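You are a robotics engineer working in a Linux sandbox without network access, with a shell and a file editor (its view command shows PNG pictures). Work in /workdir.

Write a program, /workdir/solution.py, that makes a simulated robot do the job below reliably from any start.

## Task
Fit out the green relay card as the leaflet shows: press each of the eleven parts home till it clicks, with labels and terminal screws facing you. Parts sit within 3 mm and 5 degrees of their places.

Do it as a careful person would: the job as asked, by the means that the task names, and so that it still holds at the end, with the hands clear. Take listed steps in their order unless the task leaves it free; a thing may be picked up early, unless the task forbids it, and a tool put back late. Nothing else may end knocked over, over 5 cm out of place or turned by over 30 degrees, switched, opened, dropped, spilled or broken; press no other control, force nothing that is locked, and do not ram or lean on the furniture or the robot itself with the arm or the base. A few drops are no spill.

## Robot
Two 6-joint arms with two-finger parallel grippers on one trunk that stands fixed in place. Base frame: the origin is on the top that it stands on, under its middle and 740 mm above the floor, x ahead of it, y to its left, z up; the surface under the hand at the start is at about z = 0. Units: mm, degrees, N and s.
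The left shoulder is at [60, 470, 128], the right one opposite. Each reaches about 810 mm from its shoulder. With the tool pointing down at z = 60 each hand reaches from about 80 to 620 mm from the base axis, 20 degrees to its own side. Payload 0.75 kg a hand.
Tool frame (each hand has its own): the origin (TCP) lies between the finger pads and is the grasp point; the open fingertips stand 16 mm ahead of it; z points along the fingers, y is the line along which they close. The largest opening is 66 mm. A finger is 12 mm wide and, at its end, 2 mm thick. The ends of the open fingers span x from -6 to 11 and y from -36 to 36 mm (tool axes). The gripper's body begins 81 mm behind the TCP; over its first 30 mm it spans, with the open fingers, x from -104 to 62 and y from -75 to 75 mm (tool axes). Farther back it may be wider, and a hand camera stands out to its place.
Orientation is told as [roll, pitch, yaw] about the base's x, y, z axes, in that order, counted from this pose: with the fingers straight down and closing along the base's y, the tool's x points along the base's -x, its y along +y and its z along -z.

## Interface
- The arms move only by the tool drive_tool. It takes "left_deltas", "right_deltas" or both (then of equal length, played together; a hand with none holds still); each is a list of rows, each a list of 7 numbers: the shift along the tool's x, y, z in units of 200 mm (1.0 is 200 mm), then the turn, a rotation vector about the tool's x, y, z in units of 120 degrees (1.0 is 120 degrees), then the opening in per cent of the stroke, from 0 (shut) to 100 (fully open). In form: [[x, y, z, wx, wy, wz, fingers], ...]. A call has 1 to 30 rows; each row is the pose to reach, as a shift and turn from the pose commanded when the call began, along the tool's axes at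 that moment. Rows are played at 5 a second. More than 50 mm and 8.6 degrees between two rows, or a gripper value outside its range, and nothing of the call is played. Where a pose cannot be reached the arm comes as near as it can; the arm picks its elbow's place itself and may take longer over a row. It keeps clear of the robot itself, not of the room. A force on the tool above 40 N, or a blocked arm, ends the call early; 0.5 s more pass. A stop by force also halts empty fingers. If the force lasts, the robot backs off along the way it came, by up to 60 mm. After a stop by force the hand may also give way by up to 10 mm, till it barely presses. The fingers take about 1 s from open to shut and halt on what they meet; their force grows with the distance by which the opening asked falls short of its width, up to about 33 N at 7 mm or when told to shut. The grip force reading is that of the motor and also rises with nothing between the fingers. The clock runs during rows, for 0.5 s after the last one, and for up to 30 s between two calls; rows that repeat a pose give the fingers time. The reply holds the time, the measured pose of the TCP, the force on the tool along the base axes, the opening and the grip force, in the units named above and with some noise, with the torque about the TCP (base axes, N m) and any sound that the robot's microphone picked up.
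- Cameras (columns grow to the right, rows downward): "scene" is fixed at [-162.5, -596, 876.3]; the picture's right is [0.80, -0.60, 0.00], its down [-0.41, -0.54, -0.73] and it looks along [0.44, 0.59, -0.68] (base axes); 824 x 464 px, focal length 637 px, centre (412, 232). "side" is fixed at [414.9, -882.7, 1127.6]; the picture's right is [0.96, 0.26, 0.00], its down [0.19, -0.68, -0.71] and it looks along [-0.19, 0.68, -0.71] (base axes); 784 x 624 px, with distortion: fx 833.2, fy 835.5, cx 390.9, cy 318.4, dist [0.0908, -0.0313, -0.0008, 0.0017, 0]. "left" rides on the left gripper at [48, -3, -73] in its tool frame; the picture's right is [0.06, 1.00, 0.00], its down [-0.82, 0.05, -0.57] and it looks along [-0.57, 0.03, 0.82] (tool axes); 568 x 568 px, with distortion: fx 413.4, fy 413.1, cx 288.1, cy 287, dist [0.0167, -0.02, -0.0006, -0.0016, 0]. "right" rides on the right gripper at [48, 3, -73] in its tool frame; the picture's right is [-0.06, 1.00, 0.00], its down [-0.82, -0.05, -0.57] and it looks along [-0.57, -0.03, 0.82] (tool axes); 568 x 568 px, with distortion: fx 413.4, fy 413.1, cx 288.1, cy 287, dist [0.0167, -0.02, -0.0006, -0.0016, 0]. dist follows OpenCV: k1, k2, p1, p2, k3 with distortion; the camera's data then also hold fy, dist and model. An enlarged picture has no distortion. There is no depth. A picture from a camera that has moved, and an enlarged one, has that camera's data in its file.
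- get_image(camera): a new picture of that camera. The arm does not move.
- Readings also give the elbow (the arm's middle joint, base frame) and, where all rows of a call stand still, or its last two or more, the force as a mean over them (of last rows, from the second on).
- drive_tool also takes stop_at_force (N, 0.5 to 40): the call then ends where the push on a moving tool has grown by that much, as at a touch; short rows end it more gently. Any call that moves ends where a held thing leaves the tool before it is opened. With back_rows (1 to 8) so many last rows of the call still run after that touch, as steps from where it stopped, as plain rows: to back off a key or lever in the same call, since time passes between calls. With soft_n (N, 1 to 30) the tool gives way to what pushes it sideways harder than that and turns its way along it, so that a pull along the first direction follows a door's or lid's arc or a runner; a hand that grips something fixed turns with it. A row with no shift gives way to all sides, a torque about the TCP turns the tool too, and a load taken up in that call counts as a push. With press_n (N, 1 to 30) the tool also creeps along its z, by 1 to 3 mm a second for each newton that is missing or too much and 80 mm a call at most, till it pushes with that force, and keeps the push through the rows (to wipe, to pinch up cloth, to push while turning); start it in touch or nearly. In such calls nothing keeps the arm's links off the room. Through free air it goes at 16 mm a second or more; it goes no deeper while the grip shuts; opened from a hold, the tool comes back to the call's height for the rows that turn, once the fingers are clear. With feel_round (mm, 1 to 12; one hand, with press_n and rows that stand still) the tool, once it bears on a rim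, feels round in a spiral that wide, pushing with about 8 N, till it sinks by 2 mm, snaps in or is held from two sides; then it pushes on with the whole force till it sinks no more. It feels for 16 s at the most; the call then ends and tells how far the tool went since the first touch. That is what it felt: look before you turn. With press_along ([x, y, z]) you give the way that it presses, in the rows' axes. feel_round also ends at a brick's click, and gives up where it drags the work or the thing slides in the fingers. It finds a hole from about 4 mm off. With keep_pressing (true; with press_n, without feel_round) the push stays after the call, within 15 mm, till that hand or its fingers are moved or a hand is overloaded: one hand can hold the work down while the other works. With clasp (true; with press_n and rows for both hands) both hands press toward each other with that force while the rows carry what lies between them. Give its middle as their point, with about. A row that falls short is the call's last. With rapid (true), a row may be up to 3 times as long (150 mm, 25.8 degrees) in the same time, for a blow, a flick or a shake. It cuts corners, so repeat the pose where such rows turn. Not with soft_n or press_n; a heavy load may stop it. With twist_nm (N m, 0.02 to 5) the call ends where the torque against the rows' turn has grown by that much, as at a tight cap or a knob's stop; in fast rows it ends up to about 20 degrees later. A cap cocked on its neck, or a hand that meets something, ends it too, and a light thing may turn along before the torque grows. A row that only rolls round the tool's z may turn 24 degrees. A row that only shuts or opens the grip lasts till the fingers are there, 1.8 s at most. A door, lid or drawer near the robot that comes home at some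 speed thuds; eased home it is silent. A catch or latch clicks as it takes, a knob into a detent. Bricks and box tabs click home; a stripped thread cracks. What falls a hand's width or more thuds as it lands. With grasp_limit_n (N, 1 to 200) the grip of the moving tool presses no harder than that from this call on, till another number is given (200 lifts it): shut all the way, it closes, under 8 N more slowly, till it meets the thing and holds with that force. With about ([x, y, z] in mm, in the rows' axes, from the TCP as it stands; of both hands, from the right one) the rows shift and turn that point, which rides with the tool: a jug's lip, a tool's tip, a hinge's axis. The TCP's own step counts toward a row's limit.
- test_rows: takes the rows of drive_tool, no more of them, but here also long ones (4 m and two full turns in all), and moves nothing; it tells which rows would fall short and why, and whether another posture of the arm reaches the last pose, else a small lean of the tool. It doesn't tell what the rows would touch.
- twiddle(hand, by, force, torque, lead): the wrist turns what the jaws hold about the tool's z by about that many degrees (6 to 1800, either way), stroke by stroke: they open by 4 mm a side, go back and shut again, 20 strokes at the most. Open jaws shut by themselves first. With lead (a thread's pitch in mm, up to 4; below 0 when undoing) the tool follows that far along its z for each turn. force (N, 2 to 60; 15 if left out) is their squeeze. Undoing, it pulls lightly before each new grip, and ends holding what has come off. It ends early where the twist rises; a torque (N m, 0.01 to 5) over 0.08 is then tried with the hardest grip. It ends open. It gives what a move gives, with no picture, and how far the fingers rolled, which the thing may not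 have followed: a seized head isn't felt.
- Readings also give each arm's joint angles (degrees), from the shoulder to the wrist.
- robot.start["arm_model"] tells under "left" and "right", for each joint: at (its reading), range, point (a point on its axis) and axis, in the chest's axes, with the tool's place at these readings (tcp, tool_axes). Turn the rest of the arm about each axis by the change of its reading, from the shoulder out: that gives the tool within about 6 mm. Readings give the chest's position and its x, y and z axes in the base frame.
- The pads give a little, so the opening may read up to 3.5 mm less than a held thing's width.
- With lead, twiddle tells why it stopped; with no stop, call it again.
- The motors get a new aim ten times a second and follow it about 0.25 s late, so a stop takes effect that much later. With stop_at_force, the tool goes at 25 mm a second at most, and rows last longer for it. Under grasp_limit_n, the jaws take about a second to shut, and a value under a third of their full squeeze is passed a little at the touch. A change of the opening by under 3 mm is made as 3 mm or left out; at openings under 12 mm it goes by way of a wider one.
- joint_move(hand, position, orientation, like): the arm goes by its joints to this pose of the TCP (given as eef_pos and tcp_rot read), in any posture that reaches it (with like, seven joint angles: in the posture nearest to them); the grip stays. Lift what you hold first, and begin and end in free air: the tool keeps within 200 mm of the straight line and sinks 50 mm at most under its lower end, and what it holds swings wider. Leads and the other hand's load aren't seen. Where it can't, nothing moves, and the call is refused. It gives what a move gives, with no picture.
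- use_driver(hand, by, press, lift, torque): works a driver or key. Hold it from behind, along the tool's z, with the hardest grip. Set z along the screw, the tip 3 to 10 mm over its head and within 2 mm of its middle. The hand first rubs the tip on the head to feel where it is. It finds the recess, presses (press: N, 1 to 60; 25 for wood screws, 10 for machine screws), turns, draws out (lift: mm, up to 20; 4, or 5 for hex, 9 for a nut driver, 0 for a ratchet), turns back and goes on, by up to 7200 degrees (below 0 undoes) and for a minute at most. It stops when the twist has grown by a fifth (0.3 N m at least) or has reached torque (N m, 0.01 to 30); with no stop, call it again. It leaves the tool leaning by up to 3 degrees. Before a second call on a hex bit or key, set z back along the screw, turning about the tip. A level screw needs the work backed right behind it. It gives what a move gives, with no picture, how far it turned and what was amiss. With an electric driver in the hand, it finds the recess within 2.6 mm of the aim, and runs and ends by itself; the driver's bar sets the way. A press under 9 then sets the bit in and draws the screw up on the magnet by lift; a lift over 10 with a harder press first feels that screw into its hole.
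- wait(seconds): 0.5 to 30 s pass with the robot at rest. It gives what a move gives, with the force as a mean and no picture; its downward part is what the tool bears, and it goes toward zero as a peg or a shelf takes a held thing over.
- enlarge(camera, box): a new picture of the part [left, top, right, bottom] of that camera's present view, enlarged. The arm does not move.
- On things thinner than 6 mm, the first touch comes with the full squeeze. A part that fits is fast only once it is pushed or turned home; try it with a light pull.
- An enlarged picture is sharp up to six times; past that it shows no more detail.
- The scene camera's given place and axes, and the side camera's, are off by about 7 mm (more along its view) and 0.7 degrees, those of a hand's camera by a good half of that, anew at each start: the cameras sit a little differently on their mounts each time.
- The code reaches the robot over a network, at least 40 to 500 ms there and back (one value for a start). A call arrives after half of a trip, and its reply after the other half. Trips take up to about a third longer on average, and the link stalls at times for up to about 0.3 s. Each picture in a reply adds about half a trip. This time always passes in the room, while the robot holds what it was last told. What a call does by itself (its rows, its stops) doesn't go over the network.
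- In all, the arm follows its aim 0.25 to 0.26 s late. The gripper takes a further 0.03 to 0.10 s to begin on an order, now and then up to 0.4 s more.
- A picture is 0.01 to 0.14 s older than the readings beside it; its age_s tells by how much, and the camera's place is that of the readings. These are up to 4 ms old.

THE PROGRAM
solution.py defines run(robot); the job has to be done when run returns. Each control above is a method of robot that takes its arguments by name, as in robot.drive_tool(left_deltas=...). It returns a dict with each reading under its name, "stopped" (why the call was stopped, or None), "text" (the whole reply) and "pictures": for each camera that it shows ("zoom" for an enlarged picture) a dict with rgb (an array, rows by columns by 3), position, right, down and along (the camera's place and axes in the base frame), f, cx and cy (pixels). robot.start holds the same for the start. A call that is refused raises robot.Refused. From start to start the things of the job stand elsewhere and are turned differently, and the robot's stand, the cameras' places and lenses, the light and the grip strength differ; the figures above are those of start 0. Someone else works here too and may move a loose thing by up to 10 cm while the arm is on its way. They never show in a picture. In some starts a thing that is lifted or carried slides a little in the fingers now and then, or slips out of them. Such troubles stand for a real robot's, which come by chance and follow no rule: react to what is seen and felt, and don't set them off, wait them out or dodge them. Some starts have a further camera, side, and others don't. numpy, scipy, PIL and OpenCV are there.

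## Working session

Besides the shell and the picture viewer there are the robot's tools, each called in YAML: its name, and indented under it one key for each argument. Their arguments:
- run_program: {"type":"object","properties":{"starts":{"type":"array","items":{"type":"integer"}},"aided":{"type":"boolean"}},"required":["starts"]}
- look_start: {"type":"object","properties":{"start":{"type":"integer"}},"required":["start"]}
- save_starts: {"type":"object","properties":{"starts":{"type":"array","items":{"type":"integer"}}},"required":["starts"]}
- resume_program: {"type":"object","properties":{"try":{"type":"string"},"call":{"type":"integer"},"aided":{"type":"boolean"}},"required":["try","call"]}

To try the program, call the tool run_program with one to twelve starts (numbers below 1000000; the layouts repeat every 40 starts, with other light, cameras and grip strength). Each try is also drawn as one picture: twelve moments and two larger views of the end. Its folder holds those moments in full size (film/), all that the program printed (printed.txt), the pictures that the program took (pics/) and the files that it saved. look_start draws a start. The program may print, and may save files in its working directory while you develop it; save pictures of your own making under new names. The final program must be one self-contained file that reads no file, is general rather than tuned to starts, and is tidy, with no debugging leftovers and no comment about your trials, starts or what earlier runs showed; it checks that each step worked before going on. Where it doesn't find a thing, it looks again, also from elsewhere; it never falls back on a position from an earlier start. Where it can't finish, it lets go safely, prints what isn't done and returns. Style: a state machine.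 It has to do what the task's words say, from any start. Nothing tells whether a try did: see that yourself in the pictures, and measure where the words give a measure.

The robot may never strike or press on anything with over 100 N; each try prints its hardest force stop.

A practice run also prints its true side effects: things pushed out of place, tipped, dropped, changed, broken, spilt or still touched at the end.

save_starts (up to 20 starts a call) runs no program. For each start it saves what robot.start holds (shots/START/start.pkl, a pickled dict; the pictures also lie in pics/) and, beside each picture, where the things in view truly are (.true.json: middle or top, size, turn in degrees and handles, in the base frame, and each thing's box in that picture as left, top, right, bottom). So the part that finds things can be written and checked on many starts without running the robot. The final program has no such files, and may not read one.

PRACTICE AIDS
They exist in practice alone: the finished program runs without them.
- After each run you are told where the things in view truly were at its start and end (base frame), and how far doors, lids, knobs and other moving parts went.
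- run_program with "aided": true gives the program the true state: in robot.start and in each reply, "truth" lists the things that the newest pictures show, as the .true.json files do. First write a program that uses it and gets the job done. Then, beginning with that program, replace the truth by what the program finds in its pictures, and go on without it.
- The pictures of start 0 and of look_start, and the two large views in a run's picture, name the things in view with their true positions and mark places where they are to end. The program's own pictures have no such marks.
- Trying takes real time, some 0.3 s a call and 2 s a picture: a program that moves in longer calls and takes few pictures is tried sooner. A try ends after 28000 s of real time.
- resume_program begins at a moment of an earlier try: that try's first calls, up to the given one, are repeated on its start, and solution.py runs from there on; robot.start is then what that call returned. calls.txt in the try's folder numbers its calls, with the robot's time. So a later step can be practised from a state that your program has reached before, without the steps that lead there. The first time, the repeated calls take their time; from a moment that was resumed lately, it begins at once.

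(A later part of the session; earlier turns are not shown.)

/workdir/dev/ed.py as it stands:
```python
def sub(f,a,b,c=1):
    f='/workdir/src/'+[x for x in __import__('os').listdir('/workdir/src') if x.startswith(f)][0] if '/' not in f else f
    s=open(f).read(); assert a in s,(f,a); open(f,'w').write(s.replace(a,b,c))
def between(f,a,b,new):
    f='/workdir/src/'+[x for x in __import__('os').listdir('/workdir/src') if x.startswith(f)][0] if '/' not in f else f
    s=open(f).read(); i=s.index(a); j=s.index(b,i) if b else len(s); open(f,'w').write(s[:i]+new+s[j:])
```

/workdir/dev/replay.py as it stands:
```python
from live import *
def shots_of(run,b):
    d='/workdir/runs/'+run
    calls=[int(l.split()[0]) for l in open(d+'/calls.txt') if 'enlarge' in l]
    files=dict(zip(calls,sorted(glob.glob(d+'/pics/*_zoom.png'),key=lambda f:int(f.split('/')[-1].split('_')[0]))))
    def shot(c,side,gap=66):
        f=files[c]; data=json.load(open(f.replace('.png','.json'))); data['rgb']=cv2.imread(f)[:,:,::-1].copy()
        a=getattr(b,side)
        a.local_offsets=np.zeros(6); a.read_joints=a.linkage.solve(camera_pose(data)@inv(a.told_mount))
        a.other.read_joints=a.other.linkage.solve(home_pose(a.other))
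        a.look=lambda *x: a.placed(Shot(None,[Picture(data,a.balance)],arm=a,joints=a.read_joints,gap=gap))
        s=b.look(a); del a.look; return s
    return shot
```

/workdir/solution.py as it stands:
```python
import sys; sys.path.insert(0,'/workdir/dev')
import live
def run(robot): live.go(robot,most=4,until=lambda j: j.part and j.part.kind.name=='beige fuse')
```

View /workdir/v/a.png

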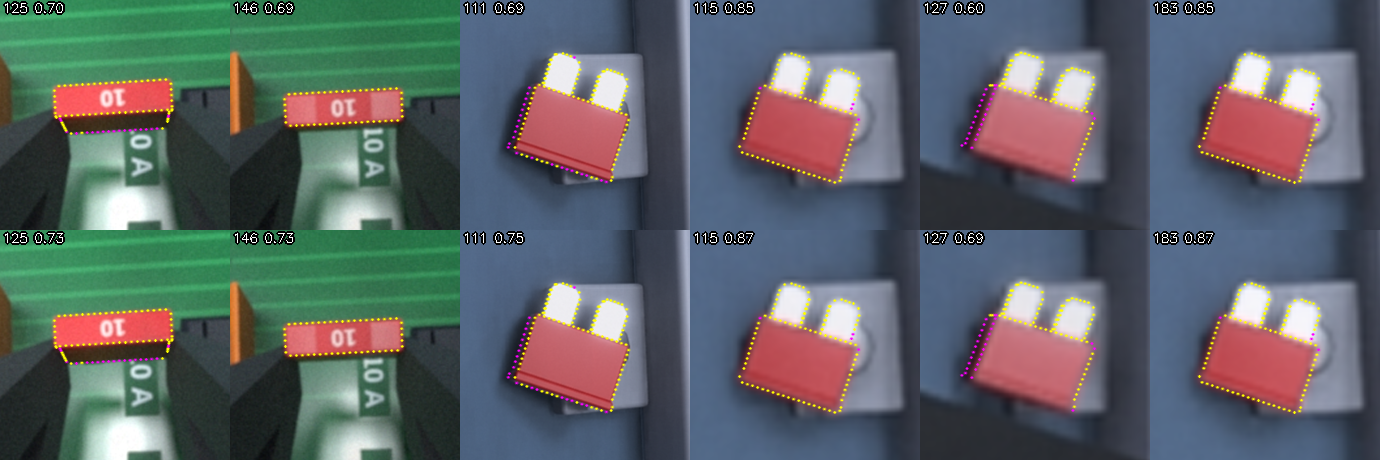

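```bash
cd /workdir; ls; ls src dev | head -150; wc -l src/*
```

```text
dev
pics
runs
shots
solution.py
src
start0
v
dev:
__pycache__
_e.py
an1.py
an2.py
an3.py
an4.py
an5.py
an6.py
an7.py
ba.py
ba_card.py
ba_finger.py
ba_parts.py
base0.py
base1.py
build.py
cache
cal0.pkl
cand_043.py
cand_047.py
cand_048.py
cand_051.py
card.pkl
cover.py
ed.py
ex.py
good_034.py
good_039.py
hover1.pkl
ins.sh
last.py
lg.sh
live.py
log.txt
o0.txt
o1.txt
ov.py
pano.py
pl.sh
reg.txt
replay.py
self.pkl
sol_built.py
stub.py
t_412.py
t_415.py
t_b.py
t_body.py
t_cal.py
t_cal2.py
t_cal3.py
t_ck.py
t_dbg.py
t_det.py
t_fits.py
t_foot.py
t_furn.py
t_gl.py
t_held.py
t_i.py
t_lf.py
t_lf2.py
t_lf3.py
t_m.py
t_mc.py
t_mosaic.py
t_mount.py
t_odd.py
t_plan.py
t_pole.py
t_refit.py
t_route.py
t_sag.py
t_self.py
t_self2.py
t_sheet.py
t_show.py
t_sl.py
t_spot.py
t_sv.py
t_x.py
tile.py
tr.sh
tri.py
unused.py
xs.py

src:
__pycache__
devlog.py
s00_head.py
s10_shape.py
s20_models.py
s25_hand.py
s30_vision.py
s40_kin.py
s45_room.py
s50_arm.py
s55_calib.py
s60_motion.py
s65_find.py
s66_detect.py
s70_bench.py
s72_seek.py
s75_plan.py
s80_handle.py
s85_room.py
s90_main.py
      0 src/__pycache__
     16 src/devlog.py
     85 src/s00_head.py
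    187 src/s10_shape.py
    203 src/s20_models.py
     52 src/s25_hand.py
    337 src/s30_vision.py
     80 src/s40_kin.py
     49 src/s45_room.py
    210 src/s50_arm.py
     67 src/s55_calib.py
     98 src/s60_motion.py
     99 src/s65_find.py
    207 src/s66_detect.py
    177 src/s70_bench.py
    158 src/s72_seek.py
    209 src/s75_plan.py
    237 src/s80_handle.py
     67 src/s85_room.py
    194 src/s90_main.py
   2732 totalwc: src/__pycache__: Is a directory
```

```bash
cd /workdir/dev; cat t_spot.py; cat build.py; cat stub.py
```

```text
from live import *
import s72_seek
devlog.ON[0]=False
for d in sorted(glob.glob('/workdir/runs/038*')+glob.glob('/workdir/runs/04[015]*'))[::-1][int(sys.argv[1])::2]:
    run=d.split('/')[-1]; b,shots=survey_of(run); c=b.calibration; T=truth(int(run[9:])); t0=time.time()
    for s in shots:
        if any(x is s.arm and norm(j-s.joints)<1e-3 for x,j,*_ in c.sightings): continue
        b.recalibrate(s.arm.placed(s))
    for s in shots: s.arm.placed(s)
    homes=[s for s in shots if norm(s.tool[:3,3]-home_pose(s.arm)[:3,3])<25]; shots=[s for s in shots if not any(s is h for h in homes)]
    R={}
    s72_seek.DEV=lambda *a,**k: R.__setitem__(id(a[3]),a[2])
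    spot_parts(b,shots,.45); out=[]
    for p in b.parts:
        if p.frame is None: out.append(f'!{p.kind.name[:6]}:MISSING'); continue
        e=min([norm((p.middle-t['centre'])[:2]) for t in T if p.kind.name in t['name']]+[999])
        out.append(f'{R[id(p.frame)]*100:.0f}/{e:.0f}' if e<15 else f'!{p.kind.name[:6]}:{R[id(p.frame)]*100:.0f}/{e:.0f}')
    print(run[9:],f'{time.time()-t0:.0f}s',' '.join(out),flush=True)
import glob,re,sys
out=[]
for f in sorted(glob.glob('/workdir/src/s[0-9]*.py')):
    lines=[l for l in open(f).read().split('\n') if not re.match(r'from (s\d\d_\w+|devlog) import|\s*(DEV|SNAP)\(',l)]
    out.append('\n'.join(lines).strip('\n'))
s='\n\n\n'.join(out)+'\n'
s=s.replace('Rotation\n\n\ncv2','Rotation\n\ncv2')
open(sys.argv[1] if len(sys.argv)>1 else '/workdir/solution.py','w').write(s)
compile(s,'solution','exec'); print(len(s.split('\n')),'lines')
import sys; sys.path.insert(0,'/workdir/dev')
import live
def run(robot): live.go(robot)
```

```bash
cd /workdir/dev; export OMP_NUM_THREADS=1; (python t_spot.py 0 > o0.txt 2>&1 &) ; python t_spot.py 1 > o1.txt 2>&1; sleep 20; cat o0.txt o1.txt
```

```text
412 35s 73/2 83/1 87/2 71/1 67/1 66/2 62/2 71/2 87/1 73/1 78/1
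278 38s 61/3 85/3 76/4 74/2 81/3 80/3 73/4 77/4 91/4 71/2 76/3
271 32s 71/7 81/3 78/2 78/5 78/5 77/4 72/4 80/2 83/4 75/5 64/4
264 38s 73/2 80/6 73/3 78/6 84/4 76/5 63/3 83/2 84/4 67/7 66/7
238 38s 64/1 83/3 76/4 74/2 79/4 78/3 76/4 74/3 88/4 70/2 73/3
235 21s 75/5 86/4 86/5 84/5 77/3 75/2 72/2 73/3 86/5 83/5 81/5
232 35s 70/1 62/2 78/2 99/4 82/4 79/6 79/4 71/4 79/3 80/1 70/8
227 37s 68/8 85/9 65/8 77/7 80/8 78/9 74/8 79/9 89/9 81/10 69/9
220 29s 70/1 81/3 77/3 86/3 76/2 75/3 56/6 79/2 86/2 79/3 76/3
212 33s 74/3 75/1 87/2 76/2 63/2 59/2 58/2 75/2 77/0 71/1 76/1
210 34s 72/2 83/4 87/3 68/2 81/1 74/1 58/2 75/2 78/3 82/4 72/3
204 26s 77/5 76/4 82/4 93/4 92/3 72/4 61/5 77/4 84/4 81/6 80/5
406 51s !proces:67/582 75/6 76/3 !fuse c:55/276 78/4 73/5 66/5 76/5 83/3 69/2 71/4
276 52s 65/3 73/3 69/4 81/5 74/2 65/3 64/3 69/3 64/3 86/5 68/3
267 23s 73/8 86/8 86/8 98/7 80/8 68/11 68/8 75/8 88/7 81/8 76/7
243 30s 85/4 83/1 81/0 85/1 82/5 80/4 68/4 77/1 92/3 81/1 67/1
236 45s 69/3 87/3 82/5 79/4 76/3 66/3 62/1 74/3 70/3 70/5 76/2
233 33s 78/2 80/4 80/6 76/2 76/4 74/2 74/3 71/3 65/2 81/2 49/1
231 22s 74/7 80/3 76/1 85/4 79/5 78/3 77/4 88/3 82/2 82/5 70/3
224 41s 66/2 76/6 76/3 81/6 79/5 77/3 68/2 77/2 79/3 72/7 67/7
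214 27s 78/2 79/3 80/2 68/1 82/4 75/3 71/3 72/2 87/4 77/5 71/3
211 40s 71/5 80/5 81/5 70/6 73/5 69/4 65/5 66/4 85/5 79/5 66/6
206 43s !proces:65/585 74/2 77/5 !fuse c:69/431 74/2 72/5 67/6 68/7 68/2 80/4 78/2
200 31s 74/6 80/4 73/7 89/4 87/3 80/6 64/6 82/5 73/7 66/3 78/3
```

```bash
cd /workdir/src; cat s72_seek.py s90_main.py
```

```text
from s70_bench import *


# ---------------------------------------------------------------- looking for the parts

def survey(bench):
    """Calibrates both arms, looks the table over and notes what stands on it."""
    # Till it is seen what stands at the back of the table, the hands keep out of all of it.
    bench.things = [Thing(LEAFLET, shift(420, y, 0) @ LEAFLET_SLOPE) for y in (-560, -140, 280)]
    bench.things.append(Thing(WALL, shift(610, 0, 0)))
    for arm in bench.arms:
        arm.jump(home_pose(arm))
    bench.out, shots, table_ends = set(), [], []
    for arm in bench.arms:
        shots += bench.calibrate(arm)
        need = own_cells(bench, arm)
        for shot in shots:
            need *= 1 - bench.sight(shot.arm, shot.arm.placed(shot).camera[None])[0] * shot.unhidden(CELLS)
        for shot in bench.scan(arm, need):
            bench.recalibrate(shot)
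            shots.append(shot)
        bench.park(arm)
        table_ends.append(bench.look(arm))
    for shot in shots + table_ends:
        shot.arm.placed(shot)
    boxes = find_box(shots, HOLDER, 'black'), find_box(shots, TRAY, 'red')
    bench.things = find_leaflets(shots + table_ends, bench.card) + [thing for thing in boxes if thing]
    spot_parts(bench, shots, 0.55)
    if any(part.frame is None for part in bench.parts):
        for arm in bench.arms:
            shots += bench.scan(arm, own_cells(bench, arm))
        spot_parts(bench, shots, 0.45)


def own_cells(bench, arm):
    """1 for the cells of the table on an arm's side, else 0."""
    bare = np.min([block.distance(CELLS) for block in bench.stand], 0) > 0
    return 1.0 * (bare & ((CELLS[:, 1] > 0) == (arm is bench.left)))


def spot_parts(bench, shots, least):
    """Seeks the missing parts in these shots, the most striking kinds first."""
    lookouts = [Lookout(shot, bench.known()) for shot in shots]
    for kind in sorted(KINDS, key=lambda k: (not k.shape.opaque.any(), k.shape.radius < 25, not k.colour, not k.keyed)):
        missing = [part for part in bench.parts if part.kind is kind and part.frame is None]
        if not missing:
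            continue
        possible = partial(could_lie, bench, kind)
        for rating, frame in candidates(lookouts, bench.known(), kind, len(missing), possible):
            if missing and rating > least and possible(frame):
                part = missing.pop(0)
                part.frame = frame
                DEV('spotted', kind.name, rating, frame)
                for lookout in lookouts:
                    lookout.blank(part, 3)


def could_lie(bench, kind, frame):
    """Whether a missing part could have this pose."""
    middle = apply(frame, kind.shape.middle)
    placed = [part for part in bench.parts if part.frame is not None]
    if (any(norm(middle - part.middle) < 25 for part in placed if part.kind is kind)
            or any(norm(middle - place) < 10 for other, place in bench.refuted if other is kind)):
        return False
    boxes = [Block(part.frame @ shift(part.shape.middle), part.shape.high - part.shape.middle) for part in placed]
    return fits_in(kind, frame, bench.fixed_blocks() + boxes)


def search(bench, part, last_seen, doubt):
    """Looks for a part round where it was last, then all over the table; the further, the more doubt there is."""
    shots = []
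    for arm in bench.arms:
        arm.opening = FULL_GAP
    for reach, least in ((130, 0.55 + 0.1 * doubt), (np.inf, 0.42)):
        near = norm((CELLS - last_seen)[:, :2]) < reach
        for arm in sorted(bench.arms, key=lambda arm: norm(arm.linkage.shoulder - last_seen)):
            for shot in bench.scan(arm, near * own_cells(bench, arm)):
                shots.append(shot)
                spot_parts(bench, [shot], 0.66 + 0.04 * doubt)
                if part.frame is not None:
                    return
        for other in bench.parts:
            if reach == np.inf and not other.home:
                other.frame = None  # the missing part may have been taken for this one
        spot_parts(bench, shots, least)
        if part.frame is not None:
            return
    bench.refuted = []
    raise Trouble('it is nowhere to be seen')


def close_view(bench, part, earlier):
    """A view of a part from close by, and from another side than the earlier ones."""
    middle, radius = part.middle, part.shape.radius
    others = bench.known(part)
    probes = apply(part.frame, part.shape.middle + (part.shape.high - part.shape.middle) * spread_directions(14))
    choices = []
    for arm in bench.arms:
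        tools = bench.free_outlooks(arm, middle, 190, (22, 40))
        eyes, which = np.unique((tools @ arm.mount)[:, :3, 3].round(), axis=0, return_inverse=True)
        worth = np.array([among(View(shift(eye), []), others, middle, radius).unhidden(probes).mean()
                          + sum(min(norm(eye - view.camera[:3, 3]), 170) / 200 for view in earlier)
                          + norm((eye - middle)[:2]) / 400 for eye in eyes])
        bias = 0.15 * (arm in bench.out) - norm(arm.linkage.shoulder - middle) / 600
        choices.append((arm, tools, worth[which.ravel()] + bias - 0.06 * bench.effort(arm, tools)))
    arm, tools, worth = max(choices, key=lambda choice: choice[2].max(initial=-np.inf))
    arm.opening = FULL_GAP
    bench.go_to_best(arm, tools, worth)
    shot = bench.look(arm, middle + (radius + 35) * spread_directions(20))
    bench.register(shot)
    for thing in bench.loose(part):
        refresh(bench, shot, thing)
    return among(shot, others, middle, radius + 30)


def refresh(bench, shot, thing):
    """Sets a thing's place by a shot, if it shows there."""
    view = among(shot, bench.known(thing), thing.middle, thing.shape.radius)
    fit = fit_shape([view], thing.shape, thing.frame, [4, 2.5, 1.5, 1], 1.5, belief((3, 3, 1), 0.7 * DEG))
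    if fit.quality > 0.6 and fit.support > 60:
        thing.frame = fit.frame


def grounded(shape, frame):
    """A pose put right on the table, if it is nearly there."""
    lowest = apply(frame, shape.corners)[:, 2].min()
    return shift(0, 0, -lowest * (lowest < 3.5)) @ frame


def ways_to_lie(views, part, earlier):
    """The ways in which a part may lie by these views, with their ratings, the best one first."""
    kind = part.kind
    lowest = apply(part.frame, kind.shape.corners)[:, 2].min()
    arguments = views, kind, part.middle, 14
    ways = [rated(views, kind, frame, LYING) for _, frame in earlier]
    ways = distinct(kind, ways + readings(*arguments, kind.rests(), lowest * (lowest > 5)), 4)
    if 0.42 < ways[0][0] < 0.7 and kind.shape.radius < 25:
        ways = distinct(kind, ways + readings(*arguments, spread_directions(70), max(lowest, 1)), 4)
    return second_thoughts(views, kind, ways)


def inspect(bench, part):
    """Looks at a part till it is clear how it lies.  Gives whether it is there at all."""
    kind, views, useless = part.kind, [], []
    ways = [(0, part.frame)]
    while len(views) < 3 and len(useless) < 2:
        view = close_view(bench, part, views + useless)
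        found = ways_to_lie([view] + views, part, ways)
        DEV('inspect', kind.name, [float(w[0]) for w in found], found[0][1], moved=kind.gap(found[0][1], part.frame))
        SNAP(f'inspect {found[0][0]:.2f}', view, kind.shape, found[0][1])
        if found[0][0] < 0.45 or not fits_in(kind, found[0][1], bench.fixed_blocks(part)):
            useless.append(view)  # glare may hide it from this side
            continue
        views, ways = [view] + views, found
        part.frame = grounded(kind.shape, ways[0][1])
        if ways[0][0] > 0.62 and all(rating < ways[0][0] - 0.1 / len(views) for rating, _ in ways[1:]):
            return True
    return len(views) > 1 and ways[0][0] > 0.52
from s85_room import *


# ---------------------------------------------------------------- the job

MOST_PICKS, MOST_MISSES, MOST_MISHAPS = 12, 5, 10


class State(Enum):
    SURVEY = auto()
    CHOOSE = auto()
    SEARCH = auto()
    INSPECT = auto()
    PICK = auto()
    MAKE_ROOM = auto()
    SET_DOWN = auto()
    CARRY = auto()
    ENTER = auto()
    PRESS = auto()
    BACK_OUT = auto()
    RELEASE = auto()
    VERIFY = auto()
    PRESS_AGAIN = auto()
    RECOVER = auto()
    FINISH = auto()
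    DONE = auto()


class Job:
    """The state machine.  Each state is the method of its name, which gives the next state."""

    def __init__(self, robot):
        self.bench, self.state = Bench(robot), State.SURVEY
        self.setbacks = Trouble, robot.Refused, ValueError, cv2.error  # the last two: a picture made no sense
        self.waiting = 2 * self.bench.parts  # what is given up gets a second turn at the end
        self.part = self.seat = self.last_seen = self.arm = self.move = self.load = self.slide = None
        self.picks = self.searches = self.misses = self.presses = self.mishaps = 0
        self.failures = []

    def step(self):
        DEV('==', self.state.name, self.part and self.part.kind.name)
        try:
            self.state = getattr(self, self.state.name.lower())()
        except self.setbacks as setback:
            print(f'{self.part.kind.name if self.part else "work place"}: {setback}')
            DEV('TROUBLE', setback)
            self.mishaps += 1
            self.state = State.RECOVER

    def survey(self):
        survey(self.bench)
        return State.CHOOSE

    def choose(self):
        if not self.waiting:
            return State.FINISH
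        self.part = self.waiting.pop(0)
        covered = [part for part in self.bench.parts if part.kind.name in self.part.kind.covers]
        if self.part.home or not all(part.home for part in covered):
            return State.CHOOSE
        self.seat, self.last_seen = self.bench.card @ shift(self.part.seat), self.bench.card[:3, 3]
        self.failures, self.picks, self.searches, self.mishaps = [], 0, 0, 0
        return State.SEARCH

    def search(self):
        if self.part.frame is None:
            self.searches += 1
            search(self.bench, self.part, self.last_seen, self.searches - 1)
        return State.INSPECT

    def inspect(self):
        place = self.part.middle
        if not self.searches:
            self.last_seen = place
        if not inspect(self.bench, self.part):
            self.bench.refuted.append((self.part.kind, place))
            self.part.frame = None
            raise Trouble('it is not where it was thought to be')
        self.searches = 0
        if is_in(self.part.kind, seat_error(self.part.kind, self.part.frame, self.seat)) and self.presses < 3:
            return State.PRESS_AGAIN
        return State.PICK if self.picks < MOST_PICKS else State.CHOOSE

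    def pick(self):
        self.picks, self.presses = self.picks + 1, 0
        self.move = Planner(self.bench, self.part, self.seat, self.failures).next_move()
        self.slide = plan_slide(self.bench, self.part) if self.move is None or self.mishaps > 3 else None
        if self.slide:
            return State.MAKE_ROOM
        if self.move is None:
            raise Trouble('the fingers have no room to take it')
        DEV('move', self.move.arm.side, self.move.cost, self.move.seats, self.move.grasp, self.move.opening, self.move.target)
        self.arm = self.move.arm
        self.failures.append((self.arm, self.part.frame @ self.move.grasp))
        self.load = pick(self.bench, self.part, self.move)
        self.part.frame = None
        return State.CARRY if self.move.seats else State.SET_DOWN

    def make_room(self):
        slide(self.bench, *self.slide)
        return State.INSPECT

    def bring_over_target(self, height, beside=0):
        self.bench.go(self.arm, shift(height * EZ + beside) @ self.move.target @ inv(self.load.frame), self.load)

    def set_down(self):
        self.bring_over_target(18)
        check_load(self.bench, self.move, self.part.kind, self.load)
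        set_down(self.part, self.move, self.load)
        self.load = None
        return State.INSPECT

    def carry(self):
        self.bring_over_target(self.part.kind.travel + 10, self.seat[:3, :3] @ self.part.kind.stage)
        self.misses = 0
        return State.ENTER

    def enter(self):
        aside = 1.3 * (self.misses > 1) * rot(EZ * 2.4 * self.misses)[0]
        align(self.bench, self.move, self.part.kind, self.load, aside)
        return State.PRESS if enter(self.move, self.part.kind, self.load) else State.BACK_OUT

    def press(self):
        kind = self.part.kind
        bear_down(self.arm, apply(self.load.frame, kind.crown), kind.force)
        error = seat_error(kind, self.arm.tool @ self.load.frame, self.seat)
        DEV('pressed', has_clicked(self.arm), error)
        stands = kind.force > 10 and is_in(kind, error) and error[2] < 3.5
        return State.RELEASE if has_clicked(self.arm) or stands else State.BACK_OUT

    def back_out(self):
        self.misses += 1
        back_out(self.move, self.part.kind, self.load)
        if has_clicked(self.arm):
            return State.RELEASE
        if self.misses == MOST_MISSES:
            raise Trouble('it does not go into its socket')
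        if any(self.part.kind.stage):
            above = shift(0, 0, 8) @ self.arm.tool
            self.arm.move(above, shift(self.seat[:3, :3] @ self.part.kind.stage) @ above)
        return State.ENTER

    def release(self):
        self.part.frame = self.seat if has_clicked(self.arm) else self.arm.tool @ self.load.frame
        self.load = None
        let_go(self.arm, self.move.hold.width + 6)
        return State.VERIFY

    def verify(self):
        error = measure_seat(self.bench, self.arm, self.part, self.seat)
        if has_clicked(self.arm) and (error is None or norm(error[:3]) < 5):
            self.part.frame, self.part.home = self.seat, True
            return State.CHOOSE
        return State.INSPECT

    def press_again(self):
        self.presses += 1
        self.arm = press_by_fingertips(self.bench, self.part)
        return State.VERIFY

    def recover(self):
        """Lays down what is still held, and frees the hand."""
        if self.mishaps > MOST_MISHAPS + 3:
            return State.FINISH
        if self.load and has_clicked(self.arm):
            return State.RELEASE
        if self.load and self.arm.opening == 0 and self.arm.gap > 1:
            self.move.target = resting_place(self.bench, self.arm, self.part.kind, self.load)
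            self.bring_over_target(25)
            set_down(self.part, self.move, self.load)
        elif self.load:
            self.last_seen = self.arm.tool[:3, 3]
        self.load = None
        if self.part is None:
            return State.SURVEY if self.mishaps < 3 else State.FINISH
        return State.SEARCH if self.mishaps < MOST_MISHAPS else State.CHOOSE

    def finish(self):
        for arm in self.bench.arms:
            try:
                if self.load and arm is self.arm:
                    put_down_here(self.bench, arm, self.load)
                self.bench.park(arm)
            except self.setbacks as setback:
                print(f'The {arm.side} hand is not back at its place: {setback}')
        missing = [part.kind.name for part in self.bench.parts if not part.home]
        print('Not fitted: ' + ', '.join(missing) if missing else 'All eleven parts are home.')
        return State.DONE


def run(robot):
    job = Job(robot)
    while job.state is not State.DONE:
        job.step()
```

```bash
cd /workdir/src; grep -n "def likeness" -A48 s30_vision.py; grep -n "def likeness" -A40 ../dev/cand_051.py; cat s65_find.py
```

```text
12:def likeness(pixels, colour, light=1.0):
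13-    """How well log-colour pixels (0 to 1) suit a palette colour on a face lit that well."""
14-    bright = pixels.mean(-1)
15-    hue, wanted = pixels - bright[..., None], HUE[colour]
16-    depth = dot(wanted, wanted)
17-    share = np.clip(dot(hue, wanted) / (depth + 1e-6), 0.5, 1.4)
18-    miss = dot(hue, hue) - 2 * share * dot(hue, wanted) + share ** 2 * depth
19-    excess = bright - BRIGHTNESS[colour]
20-    black = colour == COLOUR['black']
21-    lowest = np.where(black, -9, -1.25 + 0.6 * np.clip(light, 0, 1))
22-    highest = 0.45 + 0.9 * np.maximum(1 - share, 0) * np.sqrt(depth)  # glare makes a colour pale and bright
23-    beyond = np.maximum(np.maximum(excess - highest, lowest - excess), 0)
24-    spread = 0.075 + 0.1 * black + 0.12 * np.sqrt(depth) + 0.2 * np.maximum(4.1 - bright, 0)
25-    return np.exp(-miss / (2 * spread ** 2) - (beyond / 0.25) ** 2 / 2)
26-
27-
28-class Picture:
29-    """An undistorted picture, with the gains that balance its colours."""
30-
31-    def __init__(self, data, balance=(1, 1, 1)):
32-        self.f, self.centre = data['f'], np.array([data['cx'], data['cy']]) - 0.5
33-        rgb = data['rgb']
34-        if 'dist' in data:
35-            lens = np.array([[self.f, 0, self.centre[0]], [0, data['fy'], self.centre[1]], [0, 0, 1]])
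36-            square = lens.copy()
37-            square[1, 1] = self.f
38-            maps = cv2.initUndistortRectifyMap(lens, np.array(data['dist']), None, square, rgb.shape[1::-1], cv2.CV_32F)
39-            rgb = cv2.remap(rgb, *maps, cv2.INTER_CUBIC, borderMode=cv2.BORDER_REPLICATE)
40-        self.rgb, self.size = rgb, np.array(rgb.shape[1::-1])
41-        self.balance = balance
42-
43-    @lru_cache(maxsize=16)
44-    def blurred(self, level, balance):
45-        return cv2.GaussianBlur(self.rgb * np.float32(balance), (0, 0), 0.3 + 0.4 * 2 ** (level / 2))
46-
47-    def pixels(self, points):
48-        return self.centre + self.f * points[..., :2] / np.maximum(points[..., 2:], 1e-3)
49-
50-    def holds(self, points, margin=4):
51-        at = self.pixels(points)
52-        return ((at > margin) & (at < self.size - 1 - margin)).all(-1)
53-
54-    def sample(self, at, step):
55-        """The colours at these pixels, smoothed for samples that lie step pixels apart."""
56-        smooth = self.blurred(max(0, round(2 * np.log2(step))), tuple(self.balance))
57-        flat = at.reshape(-1, at.shape[-2], 2).astype(np.float32)
58-        values = cv2.remap(smooth, flat, None, cv2.INTER_LINEAR, borderMode=cv2.BORDER_REPLICATE)
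59-        return values.reshape(*at.shape[:-1], 3)
60-
533:def likeness(pixels, colour, light=1.0):
534-    """How well log-colour pixels (0 to 1) suit a palette colour on a face lit that well."""
535-    bright = pixels.mean(-1)
536-    hue, wanted = pixels - bright[..., None], HUE[colour]
537-    depth = dot(wanted, wanted)
538-    share = np.clip(dot(hue, wanted) / (depth + 1e-6), 0.5, 1.4)
539-    miss = dot(hue, hue) - 2 * share * dot(hue, wanted) + share ** 2 * depth
540-    excess = bright - BRIGHTNESS[colour]
541-    black = colour == COLOUR['black']
542-    lowest = np.where(black, -9, -1.25 + 0.6 * np.clip(light, 0, 1))
543-    beyond = np.maximum(np.maximum(excess - 0.45, lowest - excess), 0)
544-    spread = 0.075 + 0.1 * black + 0.12 * np.sqrt(depth) + 0.2 * np.maximum(4.1 - bright, 0)
545-    return np.exp(-miss / (2 * spread ** 2) - (beyond / 0.25) ** 2 / 2)
546-
547-
548-class Picture:
549-    """An undistorted picture, with the gains that balance its colours."""
550-
551-    def __init__(self, data, balance=(1, 1, 1)):
552-        self.f, self.centre = data['f'], np.array([data['cx'], data['cy']]) - 0.5
553-        rgb = data['rgb']
554-        if 'dist' in data:
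555-            lens = np.array([[self.f, 0, self.centre[0]], [0, data['fy'], self.centre[1]], [0, 0, 1]])
556-            square = lens.copy()
557-            square[1, 1] = self.f
558-            maps = cv2.initUndistortRectifyMap(lens, np.array(data['dist']), None, square, rgb.shape[1::-1], cv2.CV_32F)
559-            rgb = cv2.remap(rgb, *maps, cv2.INTER_CUBIC, borderMode=cv2.BORDER_REPLICATE)
560-        self.rgb, self.size = rgb, np.array(rgb.shape[1::-1])
561-        self.balance = balance
562-
563-    @lru_cache(maxsize=16)
564-    def blurred(self, level, balance):
565-        return cv2.GaussianBlur(self.rgb * np.float32(balance), (0, 0), 0.3 + 0.4 * 2 ** (level / 2))
566-
567-    def pixels(self, points):
568-        return self.centre + self.f * points[..., :2] / np.maximum(points[..., 2:], 1e-3)
569-
570-    def holds(self, points, margin=4):
571-        at = self.pixels(points)
572-        return ((at > margin) & (at < self.size - 1 - margin)).all(-1)
573-
from s60_motion import *


# ---------------------------------------------------------------- finding large things

TABLE = np.array([(-30, -400), (600, 560)])
PLAN_GRAIN = 4.0
PLAN = np.stack(np.meshgrid(np.arange(-60, 660, PLAN_GRAIN), np.arange(-640, 640, PLAN_GRAIN)), -1)


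def table_plan(shots, height, measure):
    """A plan of the table at a height: where a measure of its log colours holds (up to 1) or not (down to -1)."""
    points = np.dstack([PLAN, np.full(PLAN.shape[:2], height)])
    total, count = np.zeros((2, *PLAN.shape[:2]), np.float32)
    for shot in shots:
        pixels, shown = shot.colours(points)
        pixels[~shown | (norm(points - shot.camera[:3, 3]) > 600)] = np.nan
        values = 2 * measure(pixels) - 1
        total += np.nan_to_num(values)
        count += np.isfinite(values)
    return total / np.maximum(count, 1)


def colour_plan(shots, colour, height):
    return table_plan(shots, height, partial(likeness, colour=COLOUR[colour]))


def paper_edge(pixels):
    """How clearly (0 to 1) white paper begins behind each cell of a plan."""
    behind = np.roll(pixels, -2, 1)
    before = np.max([np.roll(pixels.mean(-1), cells, 1) for cells in (2, 4, 6)], 0)
    return np.clip((behind.mean(-1) - before) / 0.25, 0, 1) * likeness(behind, COLOUR['white'])


def find_slab(plan, size, yaws, surround=0.4):
    """The score and pose of the rectangle that stands out best in a plan; its surround counts with that share."""
    steps = np.arange(-int(norm(size) / 2 / PLAN_GRAIN) - 5, int(norm(size) / 2 / PLAN_GRAIN) + 6) * PLAN_GRAIN
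    grid = np.stack(np.meshgrid(steps, steps), -1)
    found = []
    for yaw in yaws:
        beyond = (np.abs(grid @ rot(EZ * yaw)[:2, :2]) - np.array(size) / 2).max(-1)
        inside, ring = beyond <= 0, (beyond > 2) & (beyond < 18)
        weights = (1 - surround) * inside / inside.sum() - surround * ring / ring.sum()
        _, score, _, (column, row) = cv2.minMaxLoc(cv2.filter2D(plan, -1, weights, borderType=cv2.BORDER_CONSTANT))
        found.append((score, pose(rot(EZ * yaw), (*PLAN[row, column], 0))))
    return max(found, key=lambda entry: entry[0])


def find_card(shot, expected):
    """The card in a shot that shows most of it, or None."""
    def guesses():
        if expected is not None:
            yield expected
        slab = find_slab(colour_plan([shot], 'board', BOARD_TOP), (240, 170), np.arange(0, 180, 6) * DEG)[1]
        for offset in ((0, 0, 0), (0, 0, 20), (0, 0, -20), (0, 15, 0), (0, -15, 0)):
            yield slab @ shift(offset)
            yield slab @ turn(EZ * np.pi) @ shift(offset)

    for guess in guesses():
        fit = fit_shape([shot], CARD, guess, [20, 16, 12, 8, 4, 2, 1], 2, belief(30, 0.1))
        if fit.quality > 0.35:
            fit = fit_shape([shot], CARD, fit.frame, [6, 4, 2, 1, 1], 2, belief(30, 0.1))
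        if fit.quality > 0.62 and fit.support > 600:
            return fit
    return None


def colour_balance(shot, card):
    """The gains that take a camera's colour cast out, going by the grey sockets."""
    points = np.array([(x + step, 55, 26) for x in SOCKETS_X for step in range(-16, 17, 4)])
    pixels, shown = shot.colours(apply(card, points))
    if shown.sum() < 8:
        return shot.pictures[0].balance
    colour = np.median(pixels[shown], 0)
    return shot.pictures[0].balance * np.exp(HUE[COLOUR['socket']] - colour + colour.mean())


def find_box(shots, shape, colour):
    """The holder or the tray, or None."""
    plan = colour_plan(shots, colour, 0.85 * shape.high[2])
    score, frame = find_slab(plan, (shape.high - shape.low)[:2], np.arange(0, 180, 5) * DEG)
    if score < 0.45:
        return None
    return Thing(shape, fit_shape(shots, shape, frame, [8, 5, 3, 2], 4, belief((10, 10, 0.1), (1e-3, 1e-3, 0.2))).frame)


def find_leaflets(shots, card):
    """The leaflets that stand behind the card, going by their lower edges, and the wall behind them."""
    plan, behind = table_plan(shots, 3, paper_edge), PLAN[..., 0] - card[0, 3]
    plan[(behind < 100) | (behind > 270)] = -1
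    things = []
    while len(things) < 2:
        score, foot = find_slab(plan, (16, 420), np.arange(-6, 7) * DEG, 0)
        DEV('leaflet', score, foot)
        if things and score < 0.02:
            break
        things.append(Thing(LEAFLET, foot @ LEAFLET_SLOPE))
        plan[np.abs(PLAN[..., 1] - foot[1, 3]) < 230] = -1
    return things + [Thing(WALL, shift(things[0].frame[0, 3] + 185, 0, 0))]
```

```bash
cd /workdir/src; cat s66_detect.py; cat ../dev/t_gl.py
```

```text
from s65_find import *


# ---------------------------------------------------------------- finding parts

LYING = belief((6, 6, 1.5), (1.5 * DEG, 1.5 * DEG, 15 * DEG))
ANYHOW = belief(10, 15 * DEG)


def among(shot, things, middle, radius):
    """A shot as a view in which these things may hide what lies within radius of middle."""
    eye = shot.camera[:3, 3]
    near = [thing for thing in things
            if norm(np.cross(thing.middle - eye, unit(middle - eye))) < thing.shape.radius + radius]
    return View(shot.camera, shot.pictures, shot.blockers + [(thing.shape, thing.frame, -0.3) for thing in near])


def corner_map(logs, weights, sigma):
    """Where a picture has edges in more than one direction."""
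    du, dv = (cv2.Sobel(logs, cv2.CV_32F, *order, scale=1 / 8) for order in ((1, 0), (0, 1)))
    products = np.dstack([dot(du, du), dot(du, dv), dot(dv, dv)])
    energy = products[..., 0] + products[..., 2]
    strong = np.maximum(energy - 4 * np.median(energy), 0) / (energy + 1e-9)
    uu, uv, vv = cv2.split(cv2.GaussianBlur(products * (weights * strong / (energy + 0.003))[..., None], (0, 0), sigma))
    return 4 * (uu + vv - np.hypot(uu - vv, 2 * uv))


class Lookout:
    """Tells where a shot shows something that the known things do not account for."""

    def __init__(self, shot, things):
        self.shot, picture = shot, shot.pictures[0]
        steps = np.arange(0.5, picture.size[0] - 1, 2)
        grid = np.stack(np.meshgrid(steps, steps), -1)
        self.logs = np.log(picture.sample(grid, 1.4) + DARK_FLOOR)
        rays = unit(np.dstack([(grid - picture.centre) / picture.f, np.ones(grid.shape[:2])])) @ shot.camera[:3, :3].T
        distance = (shot.camera[2, 3] - 10) / np.maximum(-rays[..., 2], 0.01)
        self.rays = rays[1::3, 1::3].copy()
        self.points = np.float32(shot.camera[:3, 3] + rays * distance[..., None])
        self.clearness = np.float32(np.clip((560 - distance) / 400, 0, 1) * -rays[..., 2]) ** 0.3
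        self.weights = np.float32(((self.points[..., :2] > TABLE[0]) & (self.points[..., :2] < TABLE[1])).all(-1))
        self.expected = np.full(grid.shape[:2], UNKNOWN, np.uint8)
        for shape, frame, margin in shot.blockers:
            self.blank(Thing(shape, frame), margin + 1)
        for thing in things:
            if thing.shape in (CARD, HOLDER, TRAY):
                self.expected = np.minimum(self.expected, self.render(thing, 0))
            else:
                self.blank(thing, 3 + 0.04 * thing.shape.radius)

    def render(self, thing, margin):
        hit = thing.shape.cast(apply(inv(thing.frame), self.shot.camera[:3, 3]),
                               self.rays.reshape(-1, 3) @ thing.frame[:3, :3], margin, False)[1]
        return cv2.resize(thing.shape.colours[hit].reshape(self.rays.shape[:2]).astype(np.uint8),
                          self.weights.shape, interpolation=cv2.INTER_NEAREST)

    def blank(self, thing, margin):
        self.weights *= self.render(thing, margin) == UNKNOWN

    def hints(self, kind):
        """Places where a part of this kind may lie: their promise, this shot and the point."""
        if kind.colour:
            alike = likeness(LOG_PALETTE, COLOUR[kind.colour]) > 0.2
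            alike[UNKNOWN] = False
        else:
            alike = np.arange(UNKNOWN + 1) < UNKNOWN
        weights = self.weights * (1 - 0.9 * cv2.dilate(alike[self.expected].astype(np.float32), np.ones((7, 7))))
        sigma = 0.3 * kind.shape.radius
        if kind.colour:
            suits = likeness(self.logs, COLOUR[kind.colour], 0.5) ** 2
            promise = cv2.GaussianBlur(suits * weights, (0, 0), sigma) * np.sqrt(np.maximum(
                corner_map(self.logs, self.weights * cv2.dilate(suits, np.ones((5, 5))), sigma), 0))
        else:
            promise = corner_map(self.logs, weights, sigma)
        size = 2 * int(sigma) + 1
        peaks = (promise == cv2.dilate(promise, np.ones((size, size)))) & (promise > 0.02)
        whole = cv2.GaussianBlur(self.weights, (0, 0), 1.5 * sigma, borderType=cv2.BORDER_CONSTANT)
        promise = promise * self.clearness * whole ** 2
        return [(value, self.shot, point) for value, point in zip(promise[peaks], self.points[peaks])]


def standing(down):
    """Axes that point this direction of a thing straight down."""
    return Rotation.align_vectors([-EZ], [down])[0].as_matrix()


def spread_directions(count):
    heights = (2 * np.arange(count) + 1) / count - 1
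    angles = np.arange(count) * np.pi * (3 - np.sqrt(5))
    return np.c_[np.sqrt(1 - heights[:, None] ** 2) * np.c_[np.cos(angles), np.sin(angles)], heights]


def guesses(view, kind, point, radius, downs, floor):
    """The poses, along the line of sight to point, in which a kind's outline suits a view best."""
    shape, eye = kind.shape, view.camera[:3, 3]
    heights = floor + ((shape.corners - shape.middle) @ np.transpose(downs)).max(0)
    middles = eye + np.outer(eye[2] - heights, point - eye) / (eye[2] - point[2])
    grain = max(shape.radius / 28, 0.9 * norm(point - eye) / view.pictures[0].f)
    window = Window(view, view.pictures[0], middles[heights.argmax()], 1.15 * shape.radius + radius + 3, grain)
    found = []
    for down, middle in zip(downs, middles):
        upright = pose(standing(down)) @ shift(-shape.middle)
        turned = sorted((window.match(shape, pose(rot(EZ * yaw), middle) @ upright, radius)
                         for yaw in np.arange(0, 360, 12) * DEG), key=lambda entry: -entry[0])
        found += [(score - 0.015 * min(rank, 5), frame) for rank, (score, frame) in enumerate(turned)]
    return [frame for _, frame in distinct(kind, found, 7)]


def distinct(kind, ways, count):
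    """The best few of these rated poses that differ in how the part is turned."""
    best = []
    for rating, frame in sorted(ways, key=lambda way: -way[0]):
        if len(best) < count and all(kind.gap(frame, other)[1] > 28 * DEG for _, other in best):
            best.append((rating, frame))
    return best


def rated(views, kind, start, prior, showing=4.5):
    """A rating (0 to 1) and the pose for a part fitted to views that should show so many radii of its edges."""
    shape, spacing = kind.shape, kind.shape.radius / 16
    frame = fit_shape(views, shape, start, [4, 3, 2, 1.5], spacing, prior).frame
    fits = [fit_shape([view], shape, frame, [2.5, 1.5, 0.8], spacing, belief(2, 1.5 * DEG)) for view in views]
    marks = np.array([fit.quality for fit in fits])
    if shape.opaque.any():
        colours = np.array([view.colour_match(shape, fit.frame, kind.colour) for view, fit in zip(views, fits)])
        marks += 0.35 * np.minimum(colours - marks, 1 if kind.colour else 0.1)
    seen = np.array([fit.support / max(fit.quality, 0.01) for fit in fits])
    unusual = 0.08 * (frame[2, 2] < -0.9)
    rating = marks @ seen / max(seen.sum(), showing * shape.radius * len(views)) - unusual
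    if len(views) == 1:
        frame = fit_shape(views, shape, fits[0].frame, [1.5, 0.8], spacing, prior, start).frame
    return rating, frame


def readings(views, kind, point, radius, downs, floor=0.0):
    """The ways in which a part may lie near point, with their ratings, the best one first."""
    ways = [rated(views, kind, frame, ANYHOW if floor else LYING)
            for frame in guesses(views[0], kind, point, radius, downs, floor)]
    loose = [rated(views, kind, frame, ANYHOW) for _, frame in distinct(kind, ways, 3)]
    return distinct(kind, ways + [(rating - 0.04, frame) for rating, frame in loose], 4)


def second_thoughts(views, kind, ways):
    """These ways, and those that the best may have been mistaken for: end for end, or off by a fin or a pole."""
    rating, best = ways[0]
    pivots = [shift(point) for point in apply(best, [kind.shape.middle, kind.holds[0].middle])]
    others = [pivot @ turn(EZ * np.pi) @ inv(pivot) @ best for pivot in pivots if kind.keyed]
    if rating < 0.75:
        for _, frame in ways[:2]:
            others += [settled(kind, frame) @ shift(4 * step) for step in (EX, -EX, EY, -EY)]
    return distinct(kind, ways + [rated(views, kind, frame, LYING) for frame in others], 4)


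def settled(kind, frame):
    """A pose tipped onto the side that it nearly lies on."""
    down = min(((frame @ twin)[:3, :3] @ rest for rest in kind.rests() for twin in kind.twins), key=lambda way: way[2])
    middle = shift(apply(frame, kind.shape.middle))
    return middle @ pose(standing(down)) @ inv(middle) @ frame


def best_views(shots, things, middle, radius, count):
    """The views that show a place best."""
    probes = middle + radius * 0.7 * spread_directions(12) * (1, 1, 0.3)
    views = [among(shot, things, middle, radius + 10) for shot in shots]
    worth = np.array([view.colours(probes)[1].mean() ** 2 / norm(view.camera[:3, 3] - middle) for view in views])
    return [views[index] for index in np.argsort(-worth)[:count] if worth[index] > 0.5 * worth.max()]


def floor_at(things, point):
    """The height of what lies under a point."""
    above = np.r_[point[:2], 60]
    return max([0] + [60 - thing.shape.cast(apply(inv(thing.frame), above), -thing.frame[None, 2, :3])[0][0]
                      for thing in things if thing.shape in (CARD, HOLDER, TRAY)])


def fits_in(kind, frame, blocks):
    """Whether a part could lie there: low down on something, and not inside anything."""
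    shape = kind.shape
    points = np.vstack([shape.corners, shape.middle + 0.5 * (shape.corners - shape.middle)])
    core = balls([shape.middle], min(*(shape.high - shape.middle), 7.5))
    return (-9 < clearance(frame, balls(points, 0), blocks)[0] < 9 and clearance(frame, core, blocks)[0] > -6
            and apply(frame, points)[:, 2].min() < 33)


def candidates(lookouts, things, kind, wanted, possible):
    """Where parts of a kind seem to lie, among the possible poses: ratings and poses, the best one first."""
    found, tried = [], []
    radius = kind.shape.radius
    hints = [hint for lookout in lookouts for hint in lookout.hints(kind)]
    for _, shot, point in sorted(hints, key=lambda hint: -hint[0]):
        eye = shot.camera[:3, 3]
        if any(norm(np.cross(place - eye, unit(point - eye))) < reach for place, reach in tried):
            continue
        view, floor = among(shot, things, point, 2 * radius), 0.7 * floor_at(things, point)
        ways = readings([view], kind, point, 0.75 * radius, kind.rests(), floor)
        middle = apply(ways[0][1], kind.shape.middle)
        views = best_views([lookout.shot for lookout in lookouts], things, middle, radius, 3) or [view]
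        if ways[0][0] < 0.6 and len(found) < wanted + 2 and views[0].camera is not view.camera:
            ways = distinct(kind, ways + readings(views[:1], kind, middle, 0.75 * radius, kind.rests(), floor), 3)
        if ways[0][0] > 0.4:
            alone = ways[0][0] - 0.12, ways[0][1]  # glare may spoil the other views
            ways = [alone] + [rated(views, kind, frame, prior) for _, frame in ways[:3] for prior in (LYING, ANYHOW)]
        found.append(max(((rating * possible(frame), frame) for rating, frame in ways), key=lambda way: way[0]))
        tried.append((middle, 1.1 * radius) if found[-1][0] > 0.62 else (point, 0.5 * radius))
        if sum(rating > 0.76 - 0.02 * len(found) for rating, _ in found) >= wanted or len(found) > 14:
            break
    return sorted(found, key=lambda way: -way[0])
from replay import *
devlog.ON[0]=False
ims=[]
for c in (125,146):
    job,s=recall('052_start431',c); a=s.arm; s.gap+=FINGER_GIVE*33; a.placed(s); job.bench.register(s,job.load)
    r,f=held_pose(s,job.part.kind,job.move.hold,job.load.frame); print(c,round(r,2),difference(f,job.load.frame)*U)
    ims.append(crop(View(s.camera,s.pictures),[(job.part.shape,s.tool@f)],label=f'{c} {r:.2f}'))
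b=restore('052_start430',111).bench; p=b.parts[1]; sh=shots_of('051_start430',b)
for c in (111,115,127,183):
    s=sh(c,'right'); v=among(s,b.known(p),p.middle,40); w=ways_to_lie([v],p,[(0,p.frame)]); print(c,[round(float(x[0]),2) for x in w],p.kind.gap(w[0][1],p.frame))
    ims.append(crop(v,[(p.shape,w[0][1])],label=f'{c} {w[0][0]:.2f}'))
cv2.imwrite(f'/workdir/v/{sys.argv[1]}.png',np.hstack(ims))
```

```bash
cd /workdir/dev; cat > _e.py <<'E'
from ed import *
sub('s30',"""    highest = 0.45 + 0.9 * np.maximum(1 - share, 0) * np.sqrt(depth)  # glare makes a colour pale and bright
    beyond = np.maximum(np.maximum(excess - highest, lowest - excess), 0)
""","""    beyond = np.maximum(np.maximum(excess - 0.45, lowest - excess), 0)
""")
E
python _e.py
sed -e "s#sorted(glob.glob('/workdir/runs/038\*')+glob.glob('/workdir/runs/04\[015\]\*'))\[::-1\]\[int(sys.argv\[1\])::2\]#[x for a in sys.argv[1:] for x in sorted(glob.glob('/workdir/runs/'+a))]#" t_spot.py > t_spot2.py; sed -n 4p t_spot2.py
export OMP_NUM_THREADS=1; (python t_spot2.py '04[015]*start406' > o0.txt 2>&1 &) ; python t_spot2.py '038*start206' '04[015]*start206' > o1.txt 2>&1; sleep 15; cat o0.txt o1.txt
```

```text
for d in [x for a in sys.argv[1:] for x in sorted(glob.glob('/workdir/runs/'+a))]:
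406 41s 67/7 75/6 76/3 97/3 77/4 72/5 66/5 76/5 82/3 69/2 71/4
206 39s 65/4 74/2 77/5 99/5 73/2 71/5 66/6 67/7 68/2 80/4 78/2
```

```bash
cd /workdir; python dev/build.py; python dev/unused.py | head -40; awk 'length>120' solution.py; cp solution.py dev/cand_053.py; diff dev/cand_051.py solution.py; grep -n "DEV\|SNAP\|open(" solution.py
```

```text
2664 lines
never read: [('run', 2660), ('choose', 2525), ('make_room', 2569), ('press', 2593), ('release', 2612), ('verify', 2618), ('press_again', 2625), ('recover', 2630), ('finish', 2647)]
dups []
default never overridden __init__ rounding
default never overridden __init__ drawn
default never overridden __init__ lines
default never overridden __init__ balance
long Counter()
[]
1953a1954,1965
> def ways_to_lie(views, part, earlier):
>     """The ways in which a part may lie by these views, with their ratings, the best one first."""
>     kind = part.kind
>     lowest = apply(part.frame, kind.shape.corners)[:, 2].min()
>     arguments = views, kind, part.middle, 14
>     ways = [rated(views, kind, frame, LYING) for _, frame in earlier]
>     ways = distinct(kind, ways + readings(*arguments, kind.rests(), lowest * (lowest > 5)), 4)
>     if 0.42 < ways[0][0] < 0.7 and kind.shape.radius < 25:
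>         ways = distinct(kind, ways + readings(*arguments, spread_directions(70), max(lowest, 1)), 4)
>     return second_thoughts(views, kind, ways)
> 
> 
1956c1968
<     kind, views = part.kind, []
---
>     kind, views, useless = part.kind, [], []
1958,1968c1970,1976
<     for _ in range(3):
<         views.insert(0, close_view(bench, part, views))
<         lowest = apply(part.frame, kind.shape.corners)[:, 2].min()
<         arguments = views, kind, part.middle, 14
<         ways = [rated(views, kind, frame, LYING) for _, frame in ways]
<         ways = distinct(kind, ways + readings(*arguments, kind.rests(), lowest * (lowest > 5)), 4)
<         if 0.42 < ways[0][0] < 0.7 and kind.shape.radius < 25:
<             ways = distinct(kind, ways + readings(*arguments, spread_directions(70), max(lowest, 1)), 4)
<         ways = second_thoughts(views, kind, ways)
<         if ways[0][0] < 0.45 or not fits_in(kind, ways[0][1], bench.fixed_blocks(part)):
<             return False
---
>     while len(views) < 3 and len(useless) < 2:
>         view = close_view(bench, part, views + useless)
>         found = ways_to_lie([view] + views, part, ways)
>         if found[0][0] < 0.45 or not fits_in(kind, found[0][1], bench.fixed_blocks(part)):
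>             useless.append(view)  # glare may hide it from this side
>             continue
>         views, ways = [view] + views, found
1972c1980
<     return ways[0][0] > 0.52
---
>     return len(views) > 1 and ways[0][0] > 0.52
```

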